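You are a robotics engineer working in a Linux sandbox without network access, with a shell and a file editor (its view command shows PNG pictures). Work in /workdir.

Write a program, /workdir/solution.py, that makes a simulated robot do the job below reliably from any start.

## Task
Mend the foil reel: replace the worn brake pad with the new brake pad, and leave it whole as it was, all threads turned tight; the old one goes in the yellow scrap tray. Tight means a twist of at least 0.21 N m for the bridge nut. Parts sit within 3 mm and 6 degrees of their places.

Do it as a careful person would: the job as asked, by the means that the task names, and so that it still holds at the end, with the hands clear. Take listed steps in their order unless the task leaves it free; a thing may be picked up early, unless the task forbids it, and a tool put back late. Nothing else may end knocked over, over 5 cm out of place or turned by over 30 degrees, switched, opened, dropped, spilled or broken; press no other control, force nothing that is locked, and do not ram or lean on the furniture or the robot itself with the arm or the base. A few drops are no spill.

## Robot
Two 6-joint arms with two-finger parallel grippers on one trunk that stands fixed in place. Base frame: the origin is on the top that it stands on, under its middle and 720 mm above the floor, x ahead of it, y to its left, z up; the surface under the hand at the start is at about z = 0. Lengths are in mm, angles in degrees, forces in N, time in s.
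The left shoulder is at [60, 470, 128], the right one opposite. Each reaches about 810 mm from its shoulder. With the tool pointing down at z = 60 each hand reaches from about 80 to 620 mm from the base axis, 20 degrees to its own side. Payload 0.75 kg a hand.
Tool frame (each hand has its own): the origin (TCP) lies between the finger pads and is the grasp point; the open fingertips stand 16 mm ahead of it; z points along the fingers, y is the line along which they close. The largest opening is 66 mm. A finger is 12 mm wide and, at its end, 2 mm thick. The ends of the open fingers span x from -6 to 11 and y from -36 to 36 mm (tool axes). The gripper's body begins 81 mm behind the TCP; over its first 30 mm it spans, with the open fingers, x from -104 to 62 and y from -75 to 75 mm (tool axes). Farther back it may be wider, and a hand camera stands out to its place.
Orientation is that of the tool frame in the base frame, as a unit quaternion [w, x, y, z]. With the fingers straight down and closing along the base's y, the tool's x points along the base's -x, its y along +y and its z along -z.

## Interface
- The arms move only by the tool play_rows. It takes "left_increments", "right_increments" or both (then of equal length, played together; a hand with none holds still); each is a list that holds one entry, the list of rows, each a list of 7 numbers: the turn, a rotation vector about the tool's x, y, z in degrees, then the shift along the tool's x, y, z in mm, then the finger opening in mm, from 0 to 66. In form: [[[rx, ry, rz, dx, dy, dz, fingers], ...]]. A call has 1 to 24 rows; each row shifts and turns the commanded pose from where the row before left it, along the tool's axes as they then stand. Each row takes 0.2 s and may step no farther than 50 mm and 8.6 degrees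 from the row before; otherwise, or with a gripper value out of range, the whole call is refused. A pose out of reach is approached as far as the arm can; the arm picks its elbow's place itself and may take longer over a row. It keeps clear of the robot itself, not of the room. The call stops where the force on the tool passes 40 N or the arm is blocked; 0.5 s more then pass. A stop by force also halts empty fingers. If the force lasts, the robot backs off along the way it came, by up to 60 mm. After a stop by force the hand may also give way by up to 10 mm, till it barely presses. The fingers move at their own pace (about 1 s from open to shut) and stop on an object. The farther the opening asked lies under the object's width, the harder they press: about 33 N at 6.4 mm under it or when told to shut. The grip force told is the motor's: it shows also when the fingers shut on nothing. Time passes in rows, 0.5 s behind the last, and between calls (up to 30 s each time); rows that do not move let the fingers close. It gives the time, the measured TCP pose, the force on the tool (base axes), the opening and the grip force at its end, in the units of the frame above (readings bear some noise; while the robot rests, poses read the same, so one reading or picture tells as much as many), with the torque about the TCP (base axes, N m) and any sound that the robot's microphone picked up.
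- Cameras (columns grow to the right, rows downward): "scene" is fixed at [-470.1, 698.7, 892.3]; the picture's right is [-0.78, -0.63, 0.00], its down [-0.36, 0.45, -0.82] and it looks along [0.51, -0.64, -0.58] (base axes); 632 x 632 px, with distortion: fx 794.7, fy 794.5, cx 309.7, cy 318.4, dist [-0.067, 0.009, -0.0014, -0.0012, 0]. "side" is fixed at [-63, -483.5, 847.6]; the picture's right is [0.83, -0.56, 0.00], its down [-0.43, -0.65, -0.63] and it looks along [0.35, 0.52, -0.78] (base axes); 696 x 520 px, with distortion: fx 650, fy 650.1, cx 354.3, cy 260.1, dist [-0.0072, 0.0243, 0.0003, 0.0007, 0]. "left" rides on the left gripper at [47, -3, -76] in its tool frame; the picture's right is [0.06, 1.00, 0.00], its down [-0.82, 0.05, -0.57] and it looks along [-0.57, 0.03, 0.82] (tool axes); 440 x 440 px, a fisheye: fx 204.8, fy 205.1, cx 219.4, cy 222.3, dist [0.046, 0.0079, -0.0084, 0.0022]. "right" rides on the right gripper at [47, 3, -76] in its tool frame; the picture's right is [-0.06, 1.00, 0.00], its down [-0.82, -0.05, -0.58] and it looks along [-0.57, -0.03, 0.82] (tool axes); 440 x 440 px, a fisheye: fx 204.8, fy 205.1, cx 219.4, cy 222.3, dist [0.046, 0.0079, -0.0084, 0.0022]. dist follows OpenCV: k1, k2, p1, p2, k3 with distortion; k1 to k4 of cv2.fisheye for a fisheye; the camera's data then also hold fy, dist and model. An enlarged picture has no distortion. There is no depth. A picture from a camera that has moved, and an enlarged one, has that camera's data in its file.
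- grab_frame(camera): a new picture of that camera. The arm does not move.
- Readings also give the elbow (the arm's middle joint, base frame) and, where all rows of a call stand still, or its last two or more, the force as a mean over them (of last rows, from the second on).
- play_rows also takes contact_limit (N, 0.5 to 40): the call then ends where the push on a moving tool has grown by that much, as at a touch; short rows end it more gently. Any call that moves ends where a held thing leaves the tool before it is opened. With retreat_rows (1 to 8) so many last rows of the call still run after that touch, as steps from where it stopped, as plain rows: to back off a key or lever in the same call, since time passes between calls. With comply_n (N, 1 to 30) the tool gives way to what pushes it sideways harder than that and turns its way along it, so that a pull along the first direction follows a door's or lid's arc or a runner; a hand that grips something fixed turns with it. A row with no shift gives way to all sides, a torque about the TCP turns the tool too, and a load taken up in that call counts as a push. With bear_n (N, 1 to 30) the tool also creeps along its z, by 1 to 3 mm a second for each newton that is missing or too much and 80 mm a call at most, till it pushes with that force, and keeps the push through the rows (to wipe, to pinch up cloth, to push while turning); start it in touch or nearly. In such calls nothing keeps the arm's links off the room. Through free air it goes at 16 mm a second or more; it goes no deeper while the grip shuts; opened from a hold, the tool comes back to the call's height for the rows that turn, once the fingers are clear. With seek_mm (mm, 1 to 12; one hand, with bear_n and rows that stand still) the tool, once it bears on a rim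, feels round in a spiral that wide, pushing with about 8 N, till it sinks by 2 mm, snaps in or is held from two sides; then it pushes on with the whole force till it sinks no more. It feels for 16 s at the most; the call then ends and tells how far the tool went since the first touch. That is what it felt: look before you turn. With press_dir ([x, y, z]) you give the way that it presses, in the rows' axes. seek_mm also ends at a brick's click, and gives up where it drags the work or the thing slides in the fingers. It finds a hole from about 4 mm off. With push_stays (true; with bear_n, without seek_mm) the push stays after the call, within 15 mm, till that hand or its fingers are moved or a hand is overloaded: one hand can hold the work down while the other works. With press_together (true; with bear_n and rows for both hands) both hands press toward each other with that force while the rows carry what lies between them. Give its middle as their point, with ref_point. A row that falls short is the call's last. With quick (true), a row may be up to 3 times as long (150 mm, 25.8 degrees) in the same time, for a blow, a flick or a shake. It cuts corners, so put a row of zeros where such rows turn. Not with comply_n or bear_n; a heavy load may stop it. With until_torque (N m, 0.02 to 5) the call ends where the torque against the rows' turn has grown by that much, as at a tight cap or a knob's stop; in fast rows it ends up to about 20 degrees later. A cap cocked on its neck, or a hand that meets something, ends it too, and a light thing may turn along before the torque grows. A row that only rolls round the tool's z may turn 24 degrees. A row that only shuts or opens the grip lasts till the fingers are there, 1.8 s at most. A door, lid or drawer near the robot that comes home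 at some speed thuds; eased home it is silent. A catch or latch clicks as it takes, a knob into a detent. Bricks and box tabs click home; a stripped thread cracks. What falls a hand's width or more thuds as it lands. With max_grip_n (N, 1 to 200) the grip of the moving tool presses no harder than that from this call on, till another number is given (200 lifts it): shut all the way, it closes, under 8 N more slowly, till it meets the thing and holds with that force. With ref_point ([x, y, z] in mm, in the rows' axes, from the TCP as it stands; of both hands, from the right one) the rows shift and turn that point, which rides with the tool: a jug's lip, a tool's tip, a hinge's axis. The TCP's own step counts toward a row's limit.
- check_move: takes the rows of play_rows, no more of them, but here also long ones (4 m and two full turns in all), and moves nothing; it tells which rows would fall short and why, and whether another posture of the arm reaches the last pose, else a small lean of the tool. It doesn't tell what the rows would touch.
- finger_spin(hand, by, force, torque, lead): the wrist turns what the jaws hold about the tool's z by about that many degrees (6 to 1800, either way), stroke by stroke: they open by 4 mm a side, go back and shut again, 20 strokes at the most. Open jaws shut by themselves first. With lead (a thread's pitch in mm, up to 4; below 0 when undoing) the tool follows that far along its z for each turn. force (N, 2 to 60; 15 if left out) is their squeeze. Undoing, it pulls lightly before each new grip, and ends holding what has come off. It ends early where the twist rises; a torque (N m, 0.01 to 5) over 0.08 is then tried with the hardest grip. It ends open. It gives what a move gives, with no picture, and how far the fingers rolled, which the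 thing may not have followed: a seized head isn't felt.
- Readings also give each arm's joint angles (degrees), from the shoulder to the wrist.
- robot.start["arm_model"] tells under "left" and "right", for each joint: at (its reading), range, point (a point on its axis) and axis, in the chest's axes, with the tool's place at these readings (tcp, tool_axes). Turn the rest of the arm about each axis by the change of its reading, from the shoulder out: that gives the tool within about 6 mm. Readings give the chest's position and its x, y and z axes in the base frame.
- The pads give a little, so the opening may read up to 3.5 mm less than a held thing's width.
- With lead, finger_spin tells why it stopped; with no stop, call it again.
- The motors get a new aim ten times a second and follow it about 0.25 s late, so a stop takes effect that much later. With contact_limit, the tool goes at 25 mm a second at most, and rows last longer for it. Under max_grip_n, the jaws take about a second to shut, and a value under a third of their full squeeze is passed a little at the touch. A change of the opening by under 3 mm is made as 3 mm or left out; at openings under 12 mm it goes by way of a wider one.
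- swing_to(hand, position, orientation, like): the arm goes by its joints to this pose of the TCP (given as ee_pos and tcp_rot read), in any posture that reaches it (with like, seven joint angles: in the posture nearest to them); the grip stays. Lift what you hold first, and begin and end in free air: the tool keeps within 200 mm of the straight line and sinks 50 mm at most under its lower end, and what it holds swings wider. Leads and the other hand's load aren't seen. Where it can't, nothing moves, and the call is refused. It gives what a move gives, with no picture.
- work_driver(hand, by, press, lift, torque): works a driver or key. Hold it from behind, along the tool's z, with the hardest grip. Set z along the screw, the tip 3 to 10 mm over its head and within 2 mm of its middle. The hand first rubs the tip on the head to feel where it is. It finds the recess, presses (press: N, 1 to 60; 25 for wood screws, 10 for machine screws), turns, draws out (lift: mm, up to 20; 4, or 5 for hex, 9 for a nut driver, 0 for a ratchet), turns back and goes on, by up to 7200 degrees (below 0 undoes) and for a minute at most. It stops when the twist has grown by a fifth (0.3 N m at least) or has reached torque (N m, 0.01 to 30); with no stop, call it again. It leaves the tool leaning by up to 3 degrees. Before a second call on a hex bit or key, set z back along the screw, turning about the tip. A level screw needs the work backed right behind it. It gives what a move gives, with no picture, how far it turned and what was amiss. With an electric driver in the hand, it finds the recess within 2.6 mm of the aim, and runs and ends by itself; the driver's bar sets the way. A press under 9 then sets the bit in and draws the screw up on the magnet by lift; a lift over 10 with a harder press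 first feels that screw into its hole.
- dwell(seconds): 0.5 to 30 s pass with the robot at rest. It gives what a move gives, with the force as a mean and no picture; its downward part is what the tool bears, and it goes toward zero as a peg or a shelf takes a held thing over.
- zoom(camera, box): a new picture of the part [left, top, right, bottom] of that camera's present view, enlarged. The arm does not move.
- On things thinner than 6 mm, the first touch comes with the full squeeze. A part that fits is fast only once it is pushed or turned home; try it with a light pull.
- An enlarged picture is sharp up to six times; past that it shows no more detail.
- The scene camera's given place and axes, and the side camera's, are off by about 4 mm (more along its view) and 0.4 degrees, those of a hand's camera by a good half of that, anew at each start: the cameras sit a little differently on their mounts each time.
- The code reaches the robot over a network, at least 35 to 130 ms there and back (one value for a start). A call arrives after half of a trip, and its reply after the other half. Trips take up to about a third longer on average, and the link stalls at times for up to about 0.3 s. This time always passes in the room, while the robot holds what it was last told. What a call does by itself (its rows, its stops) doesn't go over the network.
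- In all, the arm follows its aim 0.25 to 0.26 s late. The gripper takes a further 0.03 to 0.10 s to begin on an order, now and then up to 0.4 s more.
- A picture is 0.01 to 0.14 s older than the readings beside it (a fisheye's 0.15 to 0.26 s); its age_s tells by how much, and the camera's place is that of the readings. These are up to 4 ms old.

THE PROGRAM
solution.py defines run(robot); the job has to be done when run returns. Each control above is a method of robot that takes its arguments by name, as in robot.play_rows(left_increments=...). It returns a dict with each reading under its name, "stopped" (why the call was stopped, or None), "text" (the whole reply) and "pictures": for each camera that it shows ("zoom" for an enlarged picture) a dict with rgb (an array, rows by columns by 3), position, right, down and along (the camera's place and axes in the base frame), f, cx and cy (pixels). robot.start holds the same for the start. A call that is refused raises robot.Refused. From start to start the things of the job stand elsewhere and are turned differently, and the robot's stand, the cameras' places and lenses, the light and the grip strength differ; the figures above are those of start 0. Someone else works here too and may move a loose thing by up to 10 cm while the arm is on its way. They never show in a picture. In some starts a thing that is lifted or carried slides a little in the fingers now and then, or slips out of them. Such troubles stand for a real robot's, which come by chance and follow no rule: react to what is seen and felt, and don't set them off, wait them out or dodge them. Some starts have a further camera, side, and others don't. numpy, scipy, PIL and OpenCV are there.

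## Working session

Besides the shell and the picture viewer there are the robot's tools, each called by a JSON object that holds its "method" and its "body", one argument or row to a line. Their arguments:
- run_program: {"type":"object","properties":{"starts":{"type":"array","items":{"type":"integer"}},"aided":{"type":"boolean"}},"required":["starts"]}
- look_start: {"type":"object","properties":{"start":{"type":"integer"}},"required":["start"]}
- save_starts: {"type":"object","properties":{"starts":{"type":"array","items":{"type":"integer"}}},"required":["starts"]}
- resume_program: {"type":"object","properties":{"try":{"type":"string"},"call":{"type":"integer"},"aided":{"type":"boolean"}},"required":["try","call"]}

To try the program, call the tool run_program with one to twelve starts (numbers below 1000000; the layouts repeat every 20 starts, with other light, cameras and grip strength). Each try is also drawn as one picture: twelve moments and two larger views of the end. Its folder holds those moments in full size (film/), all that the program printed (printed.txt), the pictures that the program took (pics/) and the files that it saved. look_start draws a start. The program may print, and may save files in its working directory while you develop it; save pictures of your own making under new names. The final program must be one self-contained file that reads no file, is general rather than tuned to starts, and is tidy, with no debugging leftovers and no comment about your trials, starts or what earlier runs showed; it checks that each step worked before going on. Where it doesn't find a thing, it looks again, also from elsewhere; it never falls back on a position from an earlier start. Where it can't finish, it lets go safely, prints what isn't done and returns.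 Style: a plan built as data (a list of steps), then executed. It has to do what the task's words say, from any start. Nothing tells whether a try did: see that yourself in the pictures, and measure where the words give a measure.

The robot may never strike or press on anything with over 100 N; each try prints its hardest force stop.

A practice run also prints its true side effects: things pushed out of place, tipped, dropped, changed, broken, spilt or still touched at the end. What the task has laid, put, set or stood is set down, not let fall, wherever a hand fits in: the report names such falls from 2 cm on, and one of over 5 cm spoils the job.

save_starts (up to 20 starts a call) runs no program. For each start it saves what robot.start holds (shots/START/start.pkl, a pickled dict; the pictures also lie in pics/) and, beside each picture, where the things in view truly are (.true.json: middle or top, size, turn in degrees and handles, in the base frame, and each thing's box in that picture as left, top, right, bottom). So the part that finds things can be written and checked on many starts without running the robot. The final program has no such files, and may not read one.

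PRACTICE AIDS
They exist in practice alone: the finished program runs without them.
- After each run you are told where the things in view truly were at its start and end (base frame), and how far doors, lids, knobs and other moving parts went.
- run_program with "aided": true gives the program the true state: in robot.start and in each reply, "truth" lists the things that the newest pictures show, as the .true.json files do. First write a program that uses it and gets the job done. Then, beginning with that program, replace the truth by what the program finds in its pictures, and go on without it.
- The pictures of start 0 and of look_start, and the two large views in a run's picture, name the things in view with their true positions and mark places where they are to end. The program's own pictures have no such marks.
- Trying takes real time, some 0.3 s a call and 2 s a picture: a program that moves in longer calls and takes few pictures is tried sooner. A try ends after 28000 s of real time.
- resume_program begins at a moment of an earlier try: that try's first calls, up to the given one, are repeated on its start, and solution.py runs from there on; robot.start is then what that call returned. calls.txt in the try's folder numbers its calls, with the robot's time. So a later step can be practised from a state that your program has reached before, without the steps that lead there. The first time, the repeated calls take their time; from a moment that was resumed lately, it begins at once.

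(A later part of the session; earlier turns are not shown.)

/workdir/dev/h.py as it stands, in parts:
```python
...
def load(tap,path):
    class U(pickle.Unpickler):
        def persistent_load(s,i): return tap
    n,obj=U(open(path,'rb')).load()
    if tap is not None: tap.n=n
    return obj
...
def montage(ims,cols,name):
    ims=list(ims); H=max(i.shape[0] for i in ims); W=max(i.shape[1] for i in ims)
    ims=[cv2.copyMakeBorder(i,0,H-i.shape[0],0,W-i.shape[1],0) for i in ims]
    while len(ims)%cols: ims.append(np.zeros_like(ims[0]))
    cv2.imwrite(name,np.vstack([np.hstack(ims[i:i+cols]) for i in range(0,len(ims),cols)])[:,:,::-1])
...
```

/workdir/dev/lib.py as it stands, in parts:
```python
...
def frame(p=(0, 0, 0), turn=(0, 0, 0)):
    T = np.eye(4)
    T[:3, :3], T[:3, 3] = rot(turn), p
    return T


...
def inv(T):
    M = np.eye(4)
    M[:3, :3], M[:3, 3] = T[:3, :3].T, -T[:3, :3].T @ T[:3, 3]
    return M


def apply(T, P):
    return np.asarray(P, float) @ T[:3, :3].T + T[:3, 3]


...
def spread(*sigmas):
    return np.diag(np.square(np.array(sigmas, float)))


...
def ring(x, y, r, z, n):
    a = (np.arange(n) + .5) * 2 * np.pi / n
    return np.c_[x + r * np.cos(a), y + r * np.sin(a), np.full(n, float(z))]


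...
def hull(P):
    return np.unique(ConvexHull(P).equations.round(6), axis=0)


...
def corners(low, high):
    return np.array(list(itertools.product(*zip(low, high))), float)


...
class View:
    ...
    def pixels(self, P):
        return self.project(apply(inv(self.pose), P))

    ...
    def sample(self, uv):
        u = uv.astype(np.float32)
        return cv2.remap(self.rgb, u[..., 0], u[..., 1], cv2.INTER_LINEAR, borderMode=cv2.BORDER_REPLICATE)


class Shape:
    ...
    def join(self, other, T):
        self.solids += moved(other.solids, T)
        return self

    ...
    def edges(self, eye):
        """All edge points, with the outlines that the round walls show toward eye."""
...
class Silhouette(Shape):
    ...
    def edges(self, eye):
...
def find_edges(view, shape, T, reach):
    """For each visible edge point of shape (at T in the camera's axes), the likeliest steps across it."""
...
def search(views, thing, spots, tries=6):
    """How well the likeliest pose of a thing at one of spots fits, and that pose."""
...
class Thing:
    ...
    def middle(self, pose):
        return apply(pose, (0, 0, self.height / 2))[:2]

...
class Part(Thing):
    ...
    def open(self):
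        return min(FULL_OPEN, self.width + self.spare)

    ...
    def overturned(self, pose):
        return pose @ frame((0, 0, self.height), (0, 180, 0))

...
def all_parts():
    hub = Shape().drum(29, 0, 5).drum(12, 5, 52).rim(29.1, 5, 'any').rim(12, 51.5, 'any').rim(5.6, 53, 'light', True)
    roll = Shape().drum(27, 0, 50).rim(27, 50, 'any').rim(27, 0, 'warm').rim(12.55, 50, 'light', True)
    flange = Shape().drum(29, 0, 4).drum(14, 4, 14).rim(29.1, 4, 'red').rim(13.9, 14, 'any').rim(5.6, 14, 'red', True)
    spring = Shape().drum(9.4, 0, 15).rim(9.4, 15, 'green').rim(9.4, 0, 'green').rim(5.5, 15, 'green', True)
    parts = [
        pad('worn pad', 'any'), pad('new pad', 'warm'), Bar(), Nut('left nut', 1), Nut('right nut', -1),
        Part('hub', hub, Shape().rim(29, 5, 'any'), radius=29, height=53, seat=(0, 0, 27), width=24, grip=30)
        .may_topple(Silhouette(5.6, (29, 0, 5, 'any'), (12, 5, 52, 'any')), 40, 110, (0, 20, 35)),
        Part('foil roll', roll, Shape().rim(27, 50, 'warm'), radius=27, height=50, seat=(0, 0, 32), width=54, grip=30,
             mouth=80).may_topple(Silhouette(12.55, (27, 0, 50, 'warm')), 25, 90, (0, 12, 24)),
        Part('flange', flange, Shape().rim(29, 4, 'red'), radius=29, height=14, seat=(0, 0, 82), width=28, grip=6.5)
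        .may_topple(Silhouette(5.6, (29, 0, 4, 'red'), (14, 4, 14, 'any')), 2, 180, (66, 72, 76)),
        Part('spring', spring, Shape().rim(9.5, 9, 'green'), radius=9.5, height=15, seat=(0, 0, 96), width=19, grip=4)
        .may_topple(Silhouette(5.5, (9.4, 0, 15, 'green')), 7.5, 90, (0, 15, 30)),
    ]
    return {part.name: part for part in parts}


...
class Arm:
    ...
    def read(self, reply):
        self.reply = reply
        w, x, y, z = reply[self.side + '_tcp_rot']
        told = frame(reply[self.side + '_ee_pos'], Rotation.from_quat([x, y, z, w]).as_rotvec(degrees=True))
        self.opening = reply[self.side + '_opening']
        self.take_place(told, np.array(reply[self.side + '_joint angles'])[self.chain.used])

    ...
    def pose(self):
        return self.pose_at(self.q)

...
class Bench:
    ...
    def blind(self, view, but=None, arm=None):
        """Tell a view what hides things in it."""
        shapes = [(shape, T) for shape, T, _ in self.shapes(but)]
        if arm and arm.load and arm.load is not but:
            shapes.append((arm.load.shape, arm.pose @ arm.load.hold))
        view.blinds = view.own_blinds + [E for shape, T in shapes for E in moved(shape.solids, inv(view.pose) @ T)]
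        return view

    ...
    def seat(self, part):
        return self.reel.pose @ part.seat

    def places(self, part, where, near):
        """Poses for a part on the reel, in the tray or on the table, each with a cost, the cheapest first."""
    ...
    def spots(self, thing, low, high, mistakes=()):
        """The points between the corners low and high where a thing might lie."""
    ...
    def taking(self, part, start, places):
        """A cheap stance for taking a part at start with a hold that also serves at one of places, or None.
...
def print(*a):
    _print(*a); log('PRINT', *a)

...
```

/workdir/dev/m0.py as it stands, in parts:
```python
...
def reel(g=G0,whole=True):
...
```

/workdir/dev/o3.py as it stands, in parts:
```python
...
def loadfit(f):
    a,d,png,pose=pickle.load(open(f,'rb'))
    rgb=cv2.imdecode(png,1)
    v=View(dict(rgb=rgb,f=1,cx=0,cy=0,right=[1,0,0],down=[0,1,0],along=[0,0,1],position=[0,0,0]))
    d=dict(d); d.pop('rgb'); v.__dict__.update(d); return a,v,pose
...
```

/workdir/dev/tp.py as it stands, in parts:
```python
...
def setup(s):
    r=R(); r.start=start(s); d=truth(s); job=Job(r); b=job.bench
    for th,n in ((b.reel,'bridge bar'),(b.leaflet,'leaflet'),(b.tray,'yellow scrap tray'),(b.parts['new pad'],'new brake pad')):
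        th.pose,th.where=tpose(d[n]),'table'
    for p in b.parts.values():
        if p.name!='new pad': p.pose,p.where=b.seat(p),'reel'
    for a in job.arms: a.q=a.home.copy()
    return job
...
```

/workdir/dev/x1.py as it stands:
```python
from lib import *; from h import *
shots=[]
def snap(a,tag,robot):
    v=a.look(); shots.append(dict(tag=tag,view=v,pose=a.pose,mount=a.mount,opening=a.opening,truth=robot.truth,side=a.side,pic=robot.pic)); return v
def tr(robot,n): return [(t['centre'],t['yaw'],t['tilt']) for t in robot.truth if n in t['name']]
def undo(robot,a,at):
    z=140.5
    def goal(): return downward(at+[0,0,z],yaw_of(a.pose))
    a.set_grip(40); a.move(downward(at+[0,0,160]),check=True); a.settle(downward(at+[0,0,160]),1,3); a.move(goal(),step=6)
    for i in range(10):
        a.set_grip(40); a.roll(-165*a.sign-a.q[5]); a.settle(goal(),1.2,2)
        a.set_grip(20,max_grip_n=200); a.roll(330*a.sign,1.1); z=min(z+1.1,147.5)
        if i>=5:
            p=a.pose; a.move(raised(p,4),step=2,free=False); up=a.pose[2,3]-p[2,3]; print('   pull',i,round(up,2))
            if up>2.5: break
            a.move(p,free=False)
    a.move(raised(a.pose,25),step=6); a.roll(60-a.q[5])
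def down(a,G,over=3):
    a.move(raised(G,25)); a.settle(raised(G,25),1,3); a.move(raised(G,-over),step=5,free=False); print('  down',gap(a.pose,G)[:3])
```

```bash
cd /workdir/dev; cat > tv.py <<'E'
# coverage of parts lying on the plate, with the reel full and empty
from tp import *
import tp
def trial(s,name,n):
    rng=np.random.default_rng(s); res=[]
    for empty in (0,1):
        job=setup(s); b=job.bench; part=b.parts[name]
        order=['left nut','right nut','bridge bar','spring','flange','foil roll','hub']
        for k in order[:7 if empty else order.index(name)+1]: b.parts[k].where=None
        rng=np.random.default_rng(s); row=''
        for i in range(n):
            while True:
                xy=rng.uniform((-50,-108),(50,108))
                if np.hypot(*xy)>29+part.radius and min(np.hypot(xy[0]-a,abs(xy[1])-c) for a,c in ((0,80),(38,66)))>7+part.radius*.9: break
            lie=part.forms[0].lie if i%2 else np.eye(4)
            part.pose=b.reel.pose@frame((*xy,7.5),(0,0,rng.uniform(0,360)))@lie; part.where='astray'; part.dropped=True
            pl=b.places(part,'table',part.pose); st=b.taking(part,part.pose,pl)
            if not st and part.toppled and part.reversible: part.pose=part.overturned(part.pose); st=b.taking(part,part.pose,pl)
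            row+=('fe'[i%2].upper() if st else 'fe'[i%2])
        res.append(row)
    sys.stdout.write(f'{s} {name} {res}\n'); sys.stdout.flush()
for s in map(int,sys.argv[2:]): trial(s,sys.argv[1],12)
E
(timeout 500 python tv.py "left nut" 0 1 9 14 & timeout 500 python tv.py "left nut" 3 8 11 19; wait)
```

```text
3 left nut ['FEFeFEFefefE', 'FEFeFEFeFEfE']
8 left nut ['FefefefeFefe', 'FefefefEFeFe']
0 left nut ['fEfEFEFEFeFE', 'FEFEFEFEFEFE']
1 left nut ['FefeFefEfefe', 'FeFeFeFEfEfe']
11 left nut ['FEFefEfEFeFe', 'FEFEFEFEFEFE']
9 left nut ['FeFEfeFeFefe', 'FeFEfeFEFEFe']
14 left nut ['fefefeFeFEFe', 'FEFeFeFeFEFe']
19 left nut ['fEfefefefEfe', 'fEfefefefEfe']
```

```bash
cd /workdir/dev; cat o3.py | head -50; cat lf.py; ls ../runs/044_start314/fits | head -3; python - <<'E'
import json
print(json.load(open('/workdir/runs/044_start314/pics/306_left.json')).keys())
E
```

```text
from o2 import *
import collections
def loadfit(f):
    a,d,png,pose=pickle.load(open(f,'rb'))
    rgb=cv2.imdecode(png,1)
    v=View(dict(rgb=rgb,f=1,cx=0,cy=0,right=[1,0,0],down=[0,1,0],along=[0,0,1],position=[0,0,0]))
    d=dict(d); d.pop('rgb'); v.__dict__.update(d); return a,v,pose
SIL={'nut':(Silhouette(4.4,(13.5,0,13,'dark')),13,(0,90),3),'spring':(Silhouette(5.5,(9.4,0,15,'green')),15,(0,90),3),
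 'foil roll':(Silhouette(12.55,(27,0,50,'warm')),50,(0,90),5),'hub':(Silhouette(5.6,(29,0,5,'any'),(12,5,52,'any')),53,(0,110,180),5),
 'flange':(Silhouette(5.6,(29,0,4,'red'),(14,4,14,'any')),14,(0,180),5)}
if __name__=='__main__':
  parts=all_parts(); rng=np.random.default_rng(0); res=collections.defaultdict(list)
  files=sorted(glob.glob('/workdir/runs/041_*/fits/*_sight.pkl'))
  for f in files[int(sys.argv[1])::int(sys.argv[2])]:
    a,v,pose=loadfit(f); name=a[1]; key='nut' if 'nut' in name else name
    if key not in SIL: continue
    hgt=v.pose[2,3]-pose[2,3]
    if hgt<130: continue
    sil,h,tilts,step=SIL[key]
    def sp(c): xy=np.stack(np.meshgrid(np.arange(-24,25,step),np.arange(-24,25,step)),-1).reshape(-1,2)+c; return np.c_[xy,0*xy[:,0]]
    forms=[parts[name]]+[form(sil,h,t,step) for t in tilts]
    if key=='hub': forms[2].yaws=np.arange(0,360.,15)
    q=[search([v],F,sp(pose[:2,3]))[0] for F in forms]
    off=pose[:2,3]+rot((0,0,rng.uniform(0,360)))[:2,0]*(50+2*parts[name].radius)
    e=[search([v],F,sp(off))[0] for F in forms]
    res[key].append(q+e)
  for k,r in res.items():
    print(k); r=np.array(r); print(r)
import sys,glob; sys.path.insert(0,'/workdir/dev')
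from x1 import *
def truth(s):
    d={}
    for f in glob.glob(f'/workdir/shots/{s}/**/*.true.json',recursive=True):
        t=json.load(open(f)); t=t if isinstance(t,list) else t.get('things',t)
        for o in t:
            if 'centre' in o or o['name'] not in d: d[o['name']]=o
    return d
def tpose(o,dy=90):
    c=o.get('centre',o.get('top')); return frame([c[0],c[1],0],(0,0,o['yaw']+dy))
def start(s): return pickle.load(open(f'/workdir/shots/{s}/start.pkl','rb'))
if __name__=='__main__':
    ims=[]
    for s,cam in ((0,'side'),(6,'side'),(5,'scene'),(17,'side'),(3,'scene'),(19,'side')):
        v=View(start(s)['pictures'][cam]); d=truth(s)
        f=Fit(v,whole_reel(),tpose(d['bridge bar']),spread(8,8,8,.4,.4,.4),WIDE); v.pose=tpose(d['bridge bar'])@inv(f.pose)@v.pose
        T=tpose(d['leaflet']); im=np.clip(v.rgb,0,255).astype(np.uint8).copy(); print(s,f.support)
        for y in (-210,210):
            for x,z,c in ((-96.5,0,(255,0,0)),(96.5,0,(0,255,0)),(0,265,(0,0,255)),(40,265,(255,0,255))): cv2.circle(im,tuple(int(x) for x in v.pixels(apply(T,[x,y,z]))),3,c,-1)
        ims.append(im)
    montage(ims,3,'/workdir/pics/lf.png')
0008_learn.jpg
0008_learn.pkl
0010_learn.jpg
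dict_keys(['position', 'right', 'down', 'along', 'f', 'cx', 'cy', 'fy', 'dist', 'model', 'age_s'])
```

```bash
cd /workdir/dev; cat > o5.py <<'E'
# false finds of dropped parts on the plate, in close views
from o3 import *
import tp
LAY={0:(280,-50),1:(180,50),2:(130,0),3:(280,50),4:(280,50),5:(280,50),6:(230,0),7:(180,50),8:(180,-50),9:(230,0),10:(180,-50),11:(230,50),12:(380,50),13:(180,50),14:(180,0),15:(130,50),16:(180,50),17:(180,-50),18:(180,0),19:(130,0)}
if __name__=='__main__':
  files=sorted(glob.glob('/workdir/runs/044_*/fits/00[0-3]*_learn.pkl'))
  rng=np.random.default_rng(0)
  for f in files[int(sys.argv[1])::int(sys.argv[2])]:
    a,v,pose=loadfit(f); s=int(f.split('start')[1][:3])%20
    job=tp.setup(s); b=job.bench; b.reel.pose=frame((*LAY[s],0))
    for p in b.parts.values():
        if p.where=='reel': p.pose=b.seat(p)
    out=[]
    for name in ('left nut','spring'):
        p=b.parts[name]; p.dropped=True
        c=np.array(LAY[s],float)
        for mask in (0,1):
            b.blind(v,p)
            if mask: v.blinds=v.blinds+[hull(np.vstack([apply(inv(v.pose)@b.reel.pose,corners((-48.5,-29,7),(-30.5,29,8))),[0,0,0]]))]
            sp=b.spots(p,c-(70,120),c+(70,120))
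            for F in (p,p.forms[0]):
                q,T=search([v],F,sp); out.append(f'{q:.2f}@{(p.middle(T)-c).round().astype(int)}' if q>.45 else f'{q:.2f}')
            out.append('|')
    sys.stdout.write(f[18:].replace('/fits','')+f' z{v.pose[2,3]:.0f} '+' '.join(out)+'\n'); sys.stdout.flush()
E
(timeout 280 python o5.py 0 10 & timeout 280 python o5.py 3 10; wait)
```

```text
start300/0008_learn.pkl z279 0.37 0.50@[ -49 -109] | 0.00 0.00 | 0.15 0.30 | 0.00 0.00 |
start300/0015_learn.pkl z277 0.61@[-45  -3] 0.56@[ -47 -108] | 0.00 0.00 | 0.18 0.45@[ -75 -125] | 0.00 0.00 |
start301/0015_learn.pkl z275 0.39 0.51@[ 90 -84] | 0.00 0.00 | 0.11 0.50@[-49   5] | 0.00 0.00 |
start301/0031_learn.pkl z245 0.50@[43 97] 0.46@[ 48 -48] | 0.00 0.00 | 0.08 0.33 | 0.00 0.00 |
start303/0032_learn.pkl z242 0.59@[40 91] 0.45 | 0.00 0.00 | 0.06 0.18 | 0.00 0.00 |
start304/0012_learn.pkl z250 0.26 0.64@[58 95] | 0.00 0.00 | 0.06 0.17 | 0.00 0.00 |
start306/0012_learn.pkl z242 0.30 0.70@[58 99] | 0.00 0.00 | 0.08 0.27 | 0.00 0.00 |
start306/0019_learn.pkl z250 0.38 0.75@[  59 -101] | 0.00 0.00 | 0.07 0.27 | 0.00 0.00 |
start308/0019_learn.pkl z244 0.32 0.58@[65 78] | 0.00 0.00 | 0.06 0.49@[  0 104] | 0.00 0.00 |
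start309/0010_learn.pkl z264 0.50@[43 99] 0.51@[-15 107] | 0.00 0.00 | 0.06 0.42 | 0.00 0.00 |
start311/0010_learn.pkl z258 0.31 0.53@[-39 108] | 0.00 0.00 | 0.09 0.22 | 0.00 0.00 |
start311/0017_learn.pkl z261 0.34 0.51@[ 62 -64] | 0.00 0.00 | 0.08 0.34 | 0.00 0.00 |
start313/0017_learn.pkl z259 0.32 0.56@[ 67 -61] | 0.00 0.00 | 0.02 0.37 | 0.00 0.00 |
start314/0008_learn.pkl z276 0.45 0.48@[ 8 93] | 0.00 0.00 | 0.10 0.29 | 0.00 0.00 |
start316/0008_learn.pkl z279 0.40 0.51@[  8 122] | 0.00 0.00 | 0.16 0.46@[ 8 81] | 0.00 0.00 |
start316/0015_learn.pkl z268 0.58@[-60 -12] 0.74@[-64 -23] | 0.00 0.00 | 0.11 0.43 | 0.00 0.00 |
start317/0015_learn.pkl z276 0.53@[ -44 -108] 0.53@[ -39 -120] | 0.00 0.00 | 0.11 0.20 | 0.00 0.00 |
start317/0030_learn.pkl z249 0.17 0.55@[52 45] | 0.00 0.00 | 0.01 0.26 | 0.00 0.00 |
```

```bash
cd /workdir/dev; cat > o6.py <<'E'
from o5 import *
def inner(view,shape,T,d=2.):
    E=shape.edges(apply(inv(T),view.pose[:3,3]))
    c=view.sample(view.pixels(apply(T,E[:,:3]+d*E[:,6:9]))[None])[0]
    return (c@TONES['blue'])/(c.mean(1)+20), c.mean(1)/np.median(view.rgb[100:300,100:340].mean(2))
def say(v,F,T):
    bl,lum=inner(v,F.shape,T); return f'b{np.mean(bl>.15):.2f}/{np.mean(bl>.25):.2f} l{np.percentile(lum,50):.1f}/{np.percentile(lum,85):.1f}'
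if sys.argv[1]=='false':
  files=sorted(glob.glob('/workdir/runs/044_*/fits/00[0-3]*_learn.pkl'))
  for f in files[int(sys.argv[2])::int(sys.argv[3])]:
    a,v,pose=loadfit(f); s=int(f.split('start')[1][:3])%20
    job=tp.setup(s); b=job.bench; b.reel.pose=frame((*LAY[s],0))
    for p in b.parts.values():
        if p.where=='reel': p.pose=b.seat(p)
    p=b.parts['left nut']; p.dropped=True; c=np.array(LAY[s],float); b.blind(v,p); sp=b.spots(p,c-(70,120),c+(70,120))
    for F in (p,p.forms[0]):
        q,T=search([v],F,sp)
        if q>.48: sys.stdout.write(f'{f[18:]} {q:.2f}@{(p.middle(T)-c).round().astype(int)} {say(v,F,T)}\n'); sys.stdout.flush()
else:
  parts=all_parts()
  for f in sorted(glob.glob('/workdir/runs/04[14]_*/fits/*_sight.pkl'))[::3]:
    a,v,pose=loadfit(f)
    if 'nut' in a[1]:
        p=parts[a[1]]; p.pose=pose; F=p.forms[0] if p.toppled else p
        sys.stdout.write(f'{say(v,F,pose)}; ')
E
(timeout 280 python o6.py false 0 5 & timeout 280 python o6.py true > /tmp/true.txt; wait); cat /tmp/true.txt; grep -n "TEST tossed" -A12 ../runs/044_start309/log.txt | cut -c1-170
```

```text
start300/fits/0008_learn.pkl 0.50@[ -49 -109] b0.00/0.00 l0.5/0.8
start300/fits/0019_learn.pkl 0.64@[ 58 -96] b0.00/0.00 l0.4/0.7
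start301/fits/0015_learn.pkl 0.51@[ 90 -84] b0.58/0.00 l0.7/1.3
start303/fits/0032_learn.pkl 0.59@[40 91] b0.77/0.61 l0.8/0.9
start306/fits/0012_learn.pkl 0.70@[58 99] b0.00/0.00 l0.5/0.5
start308/fits/0019_learn.pkl 0.58@[65 78] b0.00/0.00 l0.9/1.3
start309/fits/0015_learn.pkl 0.52@[  22 -107] b0.57/0.52 l0.2/0.3
start309/fits/0015_learn.pkl 0.57@[  45 -111] b0.31/0.17 l0.4/0.6
start311/fits/0010_learn.pkl 0.53@[-39 108] b0.35/0.30 l0.9/1.5
start311/fits/0031_learn.pkl 0.59@[-49  27] b0.12/0.09 l0.8/1.1
start313/fits/0017_learn.pkl 0.56@[ 67 -61] b0.00/0.00 l0.7/0.8
start314/fits/0012_learn.pkl 0.55@[ 57 100] b0.00/0.00 l0.5/0.6
start316/fits/0008_learn.pkl 0.51@[  8 122] b0.00/0.00 l0.7/0.9
start316/fits/0019_learn.pkl 0.52@[67 68] b0.00/0.00 l0.6/1.3
start317/fits/0015_learn.pkl 0.53@[ -44 -108] b0.99/0.89 l0.6/0.8
start317/fits/0015_learn.pkl 0.53@[ -39 -120] b0.43/0.38 l0.6/0.9
b0.00/0.00 l0.6/0.7; b0.00/0.00 l0.6/0.7; b0.00/0.00 l0.3/0.6; b0.00/0.00 l0.7/0.7; b0.00/0.00 l0.4/0.5; b0.00/0.00 l0.5/0.5; b0.00/0.00 l0.5/0.6; b0.00/0.00 l0.3/0.3; b0.00/0.00 l0.5/0.7; b0.00/0.00 l0.7/0.8; b0.00/0.00 l0.4/0.5; b0.00/0.00 l0.6/0.6; b0.00/0.00 l0.5/0.7; b0.00/0.00 l0.4/0.4; b0.00/0.00 l0.5/0.7; b0.00/0.00 l0.3/0.4; b0.00/0.00 l0.6/0.7; b0.00/0.00 l0.6/0.7; b0.00/0.00 l0.5/0.6; b0.00/0.00 l0.5/0.7; b0.00/0.00 l0.5/0.6; b0.00/0.00 l0.4/0.6; b0.00/0.00 l0.5/0.8; b0.00/0.00 l0.8/0.9; b0.00/0.00 l0.5/0.7; b0.00/0.00 l0.4/0.6; b0.00/0.00 l0.2/0.3; b0.00/0.00 l0.6/0.7; b0.00/0.00 l0.3/0.4; b0.00/0.00 l0.6/0.7; b0.00/0.00 l0.6/0.8; b0.00/0.00 l0.4/0.4; b0.00/0.00 l0.6/0.7; b0.00/0.00 l0.4/0.5; b0.00/0.00 l0.3/0.4; b0.00/0.00 l0.6/0.7; b0.00/0.00 l0.4/0.4; b0.00/0.00 l0.5/0.6; b0.00/0.00 l0.6/0.6; b0.00/0.00 l0.3/0.7; b0.00/0.00 l0.5/0.5; b0.00/0.00 l0.4/0.8; b0.00/0.00 l0.9/1.0; b0.00/0.00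 l0.5/0.7; b0.00/0.00 l1.0/1.0; b0.00/0.00 l0.4/0.6; b0.00/0.00 l0.5/0.7; b0.00/0.00 l0.5/0.5; b0.00/0.00 l0.5/0.9; b0.00/0.00 l0.8/0.8; b0.00/0.00 l0.4/0.8; b0.00/0.00 l0.7/0.7; 50:#108 PRINT TEST tossed right nut 25 -40 180 0 T[([230.0, 80.0, 129.0], -90.0, 0), ([227.0, -42.0, 24.0], -90.0, 90)]
51-#108 ===== 3 ('bring', 'right nut', 'table') t 75.20 203.10 cpu 28.18
52-#115 learn right [-0.4 -0.4 -0.5 -0.2 0.1 0.1] sup 0.63 n 271
53-#115 tip right nut [-1.1 0.4 -3.8 -0.3 -1.5 0.0] T[([230.0, 80.0, 129.0], -90.0, 0), ([227.0, -42.0, 24.0], -90.0, 90)] sup 0.39 n 69
54-#115 search right nut 4 0.57 [216.1 15.4 7.5 0.0 0.0 -0.0] T[([230.0, 80.0, 129.0], -90.0, 0), ([227.0, -42.0, 24.0], -90.0, 90)]
55-#115   toppled 0.79 [234.2 -41.2] [-4.8 8.8 0.0]
56-#115 way 1 1 [1, 1] [33.9, 22.8]
57-#117 search right nut 1 0.41 [223.2 -63.9 7.5 0.0 0.0 -0.0] T[([230.0, 80.0, 129.0], -90.0, 0), ([227.0, -42.0, 24.0], -90.0, 90)]
58-#117   toppled 0.45 [237.5 -64.1] [10.0 -0.7 0.0]
59-#119 search right nut 1 0.16 [212.3 -65.7 7.5 0.0 0.0 -0.0] T[([230.0, 80.0, 129.0], -90.0, 0), ([227.0, -42.0, 24.0], -90.0, 90)]
60-#119   toppled 0.30 [212.6 -67.6] [10.0 0.2 0.0]
61-#119 search right nut 4 0.56 [108.7 -110.2 0.0 0.0 0.0 -0.0] T[([230.0, 80.0, 129.0], -90.0, 0), ([227.0, -42.0, 24.0], -90.0, 90)]
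62-#119   toppled 0.57 [217.7 -26.6] [1.6 9.9 0.0]
```

```bash
cd /workdir/dev; python - <<'E'
s=open('o6.py').read()
s=s.replace("p=b.parts['left nut']; p.dropped=True; c=np.array(LAY[s],float); b.blind(v,p); sp=","v.pose=b.reel.pose@inv(pose)@v.pose; v.doubt=PLACED_CAMERA; p=b.parts['left nut']; p.dropped=True; c=np.array(LAY[s],float); b.blind(v,None); sp=")
s=s.replace("sys.stdout.flush()\nelse","sys.stdout.flush(); im=np.clip(v.rgb,0,255).astype(np.uint8).copy(); uv=v.pixels(apply(T,F.shape.edges(apply(inv(T),v.pose[:3,3]))[:,:3])); u0=uv.mean(0).astype(int); im=cv2.resize(cv2.copyMakeBorder(im,50,50,50,50,0)[u0[1]:u0[1]+100,u0[0]:u0[0]+100],None,fx=3,fy=3,interpolation=cv2.INTER_CUBIC); [cv2.circle(im,tuple(int(x) for x in (u-u0+50.5)*3),1,(0,255,0),-1) for u in uv]; cv2.putText(im,f'{q:.2f}',(4,20),0,.7,(255,255,0),2); cv2.imwrite(f'/tmp/fp_{q:.3f}.png',im[:,:,::-1])\nelse")
open('o6.py','w').write(s)
E
rm -f /tmp/fp_*; (timeout 400 python o6.py false 0 4 & timeout 400 python o6.py false 2 4; wait); python - <<'E'
import glob,cv2,sys; sys.path.insert(0,'/workdir/dev'); import h
h.montage([cv2.imread(f)[:,:,::-1] for f in sorted(glob.glob('/tmp/fp_*'))[::-1][:18]],6,'/workdir/pics/m.png')
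E
```

```text
start300/fits/0012_learn.pkl 0.53@[ -55 -121] b0.00/0.00 l0.6/0.9
start300/fits/0031_learn.pkl 0.48@[39 96] b0.70/0.51 l0.8/1.0
start300/fits/0017_learn.pkl 0.50@[-46 -14] b0.10/0.00 l0.9/1.3
start301/fits/0015_learn.pkl 0.58@[ 58 -64] b0.01/0.00 l0.5/0.8
start303/fits/0009_learn.pkl 0.53@[-38  -3] b0.17/0.00 l1.5/1.8
start301/fits/0019_learn.pkl 0.58@[63 36] b0.00/0.00 l0.6/1.2
start303/fits/0032_learn.pkl 0.55@[39 96] b0.77/0.61 l0.8/0.9
start303/fits/0032_learn.pkl 0.64@[43 92] b0.58/0.28 l0.7/1.7
start306/fits/0012_learn.pkl 0.57@[-38  -4] b0.18/0.00 l1.4/1.7
start304/fits/0015_learn.pkl 0.70@[  31 -114] b0.23/0.14 l0.4/0.6
start306/fits/0012_learn.pkl 0.50@[-40  -2] b0.21/0.00 l1.2/1.6
start306/fits/0008_learn.pkl 0.59@[37 98] b0.92/0.80 l0.7/0.8
start306/fits/0017_learn.pkl 0.56@[ -31 -108] b0.43/0.41 l0.5/0.6
start308/fits/0010_learn.pkl 0.50@[37 99] b0.87/0.68 l0.7/0.8
start308/fits/0015_learn.pkl 0.54@[ 57 -75] b0.02/0.00 l0.7/0.8
start309/fits/0008_learn.pkl 0.51@[36 99] b0.80/0.60 l0.7/0.8
start308/fits/0019_learn.pkl 0.58@[65 65] b0.00/0.00 l0.9/1.3
start309/fits/0017_learn.pkl 0.49@[ -22 -108] b0.51/0.49 l0.4/0.5
start311/fits/0019_learn.pkl 0.62@[65 69] b0.00/0.00 l0.7/1.1
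start309/fits/0031_learn.pkl 0.56@[56 42] b0.12/0.00 l0.5/0.7
start313/fits/0017_learn.pkl 0.57@[-37   6] b0.29/0.20 l1.3/1.7
start314/fits/0015_learn.pkl 0.49@[ 55 -71] b0.06/0.05 l0.8/0.9
start313/fits/0017_learn.pkl 0.65@[ 64 -63] b0.00/0.00 l0.7/0.8
start316/fits/0017_learn.pkl 0.50@[   9 -116] b0.01/0.00 l0.4/0.6
start316/fits/0012_learn.pkl 0.53@[  0 122] b0.00/0.00 l0.7/1.1
start316/fits/0031_learn.pkl 0.50@[38 96] b0.71/0.57 l0.9/1.1
start316/fits/0031_learn.pkl 0.48@[ 19 121] b0.01/0.00 l0.7/0.9
start317/fits/0015_learn.pkl 0.48@[   6 -113] b0.38/0.36 l0.3/0.4
```

View /workdir/pics/m.png

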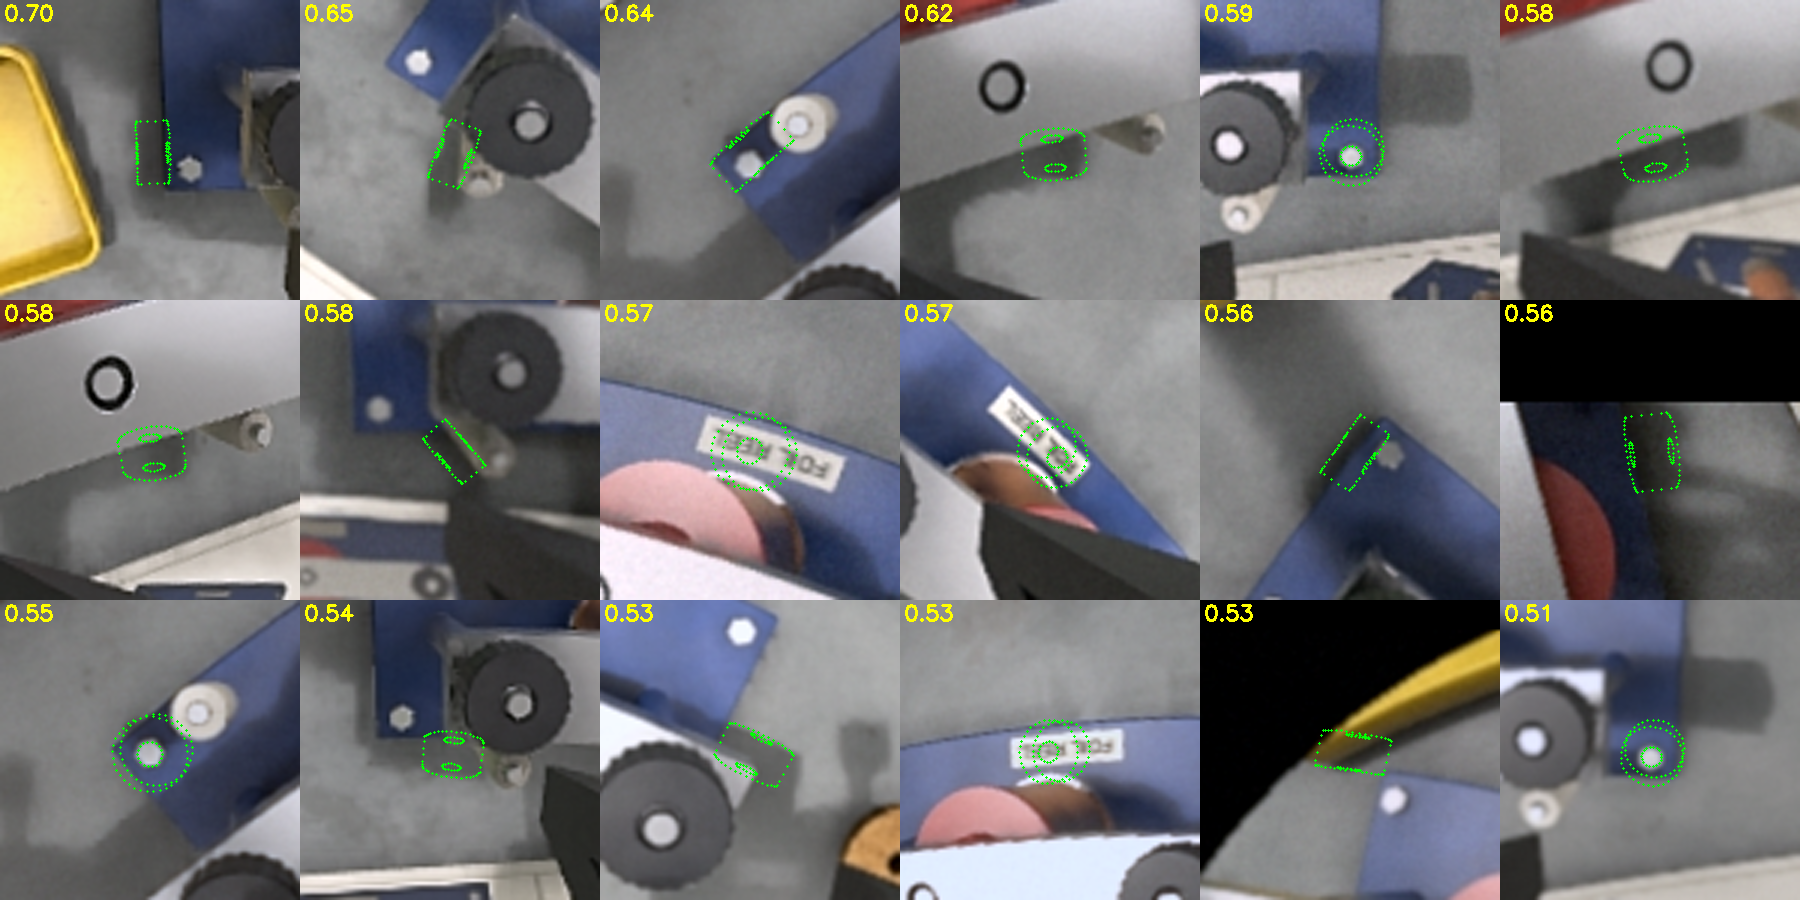

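```bash
cd /workdir/dev; cat > o7.py <<'E'
from o5 import *
def closed(view,shape,T):
    found=find_edges(view,shape,inv(view.pose)@T,3)
    if found is None: return 0,0
    P,uv,normal,weight,strength,offset=found
    m=strength*np.exp(-.5*(offset/.8)**2); m=m.sum(1); m=m/(m+.15)
    out=[]
    for k in (4,8):
        W=np.maximum(0,normal@ring(0,0,1,0,12)[:,:2].T)**k*weight[:,None]
        s=(m@W+.7*.3)/(W.sum(0)+.3); out.append(s.min())
    bl=view.sample((uv+2.5*normal)[None])[0]; out.append(np.mean((bl@TONES['blue'])/(bl.mean(1)+20)>.15))
    return np.array(out)
rows=[]
if sys.argv[1]=='false':
  files=sorted(glob.glob('/workdir/runs/044_*/fits/00[0-3]*_learn.pkl'))
  for f in files[int(sys.argv[2])::int(sys.argv[3])]:
    a,v,pose=loadfit(f); s=int(f.split('start')[1][:3])%20
    job=tp.setup(s); b=job.bench; b.reel.pose=frame((*LAY[s],0))
    for p in b.parts.values():
        if p.where=='reel': p.pose=b.seat(p)
    v.pose=b.reel.pose@inv(pose)@v.pose; v.doubt=PLACED_CAMERA
    p=b.parts['left nut']; p.dropped=True; c=np.array(LAY[s],float); b.blind(v,None); sp=b.spots(p,c-(70,120),c+(70,120))
    for F in (p,p.forms[0]):
        q,T=search([v],F,sp)
        if q>.48: fit=Fit(v,F.shape,T,spread(2,2,2,1,1,3),NEAR); rows.append([q,fit.support,*closed(v,F.shape,fit.pose)])
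  sys.stdout.write(str(np.array(sorted(rows)))+'\n')
else:
  parts=all_parts(); res=collections.defaultdict(list)
  for f in sorted(glob.glob('/workdir/runs/04[14]_*/fits/*_sight.pkl')):
    a,v,pose=loadfit(f)
    if a[1] in parts and v.pose[2,3]-pose[2,3]>120:
        p=parts[a[1]]; p.pose=pose; F=p.forms[0] if p.toppled else p; fit=Fit(v,F.shape,pose,spread(2,2,2,1,1,3),NEAR)
        res[a[1][-3:],p.toppled].append([fit.support,*closed(v,F.shape,fit.pose)])
  for k,r in sorted(res.items()): r=np.array(r); sys.stdout.write(f'{k} {len(r)} '+' | '.join(str(x) for x in np.percentile(r,[0,5,25,50],0).T)+'\n')
E
(timeout 400 python o7.py false 0 3 & timeout 400 python o7.py true > /tmp/true.txt; wait); cat /tmp/true.txt
```

```text
[[0.48 0.49 0.4  0.37 0.81]
 [0.49 0.48 0.1  0.08 0.05]
 [0.49 0.49 0.34 0.34 0.03]
 [0.5  0.51 0.37 0.37 0.19]
 [0.5  0.5  0.41 0.39 0.2 ]
 [0.5  0.51 0.36 0.34 0.92]
 [0.51 0.49 0.33 0.32 0.9 ]
 [0.51 0.51 0.15 0.15 0.29]
 [0.52 0.52 0.4  0.38 0.44]
 [0.53 0.53 0.13 0.1  0.  ]
 [0.54 0.55 0.51 0.5  0.28]
 [0.55 0.55 0.16 0.13 0.  ]
 [0.56 0.55 0.24 0.23 0.21]
 [0.57 0.6  0.59 0.59 0.25]
 [0.57 0.53 0.26 0.22 0.  ]
 [0.57 0.56 0.54 0.54 0.16]
 [0.58 0.58 0.45 0.44 0.27]
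 [0.58 0.57 0.22 0.2  0.  ]
 [0.59 0.5  0.15 0.16 0.  ]
 [0.62 0.6  0.13 0.13 0.  ]
 [0.65 0.62 0.24 0.22 0.  ]
 [0.7  0.72 0.21 0.2  0.02]]
('bar', np.False_) 30 [0.8  0.82 0.83 0.84] | [0.63 0.66 0.81 0.83] | [0.59 0.64 0.8  0.83] | [0. 0. 0. 0.]
('hub', np.False_) 49 [0.62 0.68 0.76 0.8 ] | [0.52 0.6  0.71 0.74] | [0.49 0.55 0.69 0.72] | [0. 0. 0. 0.]
('hub', np.True_) 2 [0.71 0.71 0.71 0.71] | [0.56 0.56 0.59 0.61] | [0.55 0.55 0.56 0.56] | [0. 0. 0. 0.]
('ing', np.False_) 41 [0.02 0.71 0.74 0.77] | [0.04 0.56 0.65 0.72] | [0.04 0.54 0.64 0.7 ] | [0. 0. 0. 0.]
('ing', np.True_) 8 [0.06 0.27 0.69 0.74] | [0.05 0.26 0.66 0.7 ] | [0.05 0.25 0.62 0.66] | [0. 0. 0. 0.]
('nge', np.False_) 41 [0.52 0.71 0.76 0.78] | [0.31 0.66 0.73 0.77] | [0.29 0.64 0.72 0.76] | [0. 0. 0. 0.]
('nge', np.True_) 8 [0.75 0.75 0.81 0.84] | [0.64 0.64 0.78 0.83] | [0.61 0.62 0.77 0.83] | [0. 0. 0. 0.]
('nut', np.False_) 87 [0.66 0.7  0.75 0.77] | [0.57 0.63 0.71 0.76] | [0.55 0.6  0.68 0.75] | [0. 0. 0. 0.]
('nut', np.True_) 25 [0.61 0.72 0.77 0.79] | [0.54 0.62 0.75 0.77] | [0.53 0.6  0.74 0.76] | [0. 0. 0. 0.]
('oll', np.False_) 53 [0.05 0.73 0.77 0.81] | [0.04 0.6  0.71 0.78] | [0.04 0.59 0.68 0.77] | [0. 0. 0. 0.]
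('oll', np.True_) 10 [0.75 0.76 0.79 0.79] | [0.63 0.63 0.71 0.74] | [0.61 0.62 0.7  0.73] | [0. 0. 0. 0.]
('pad', np.False_) 31 [0.77 0.79 0.81 0.83] | [0.72 0.76 0.81 0.83] | [0.7  0.74 0.8  0.83] | [0. 0. 0. 0.]
```

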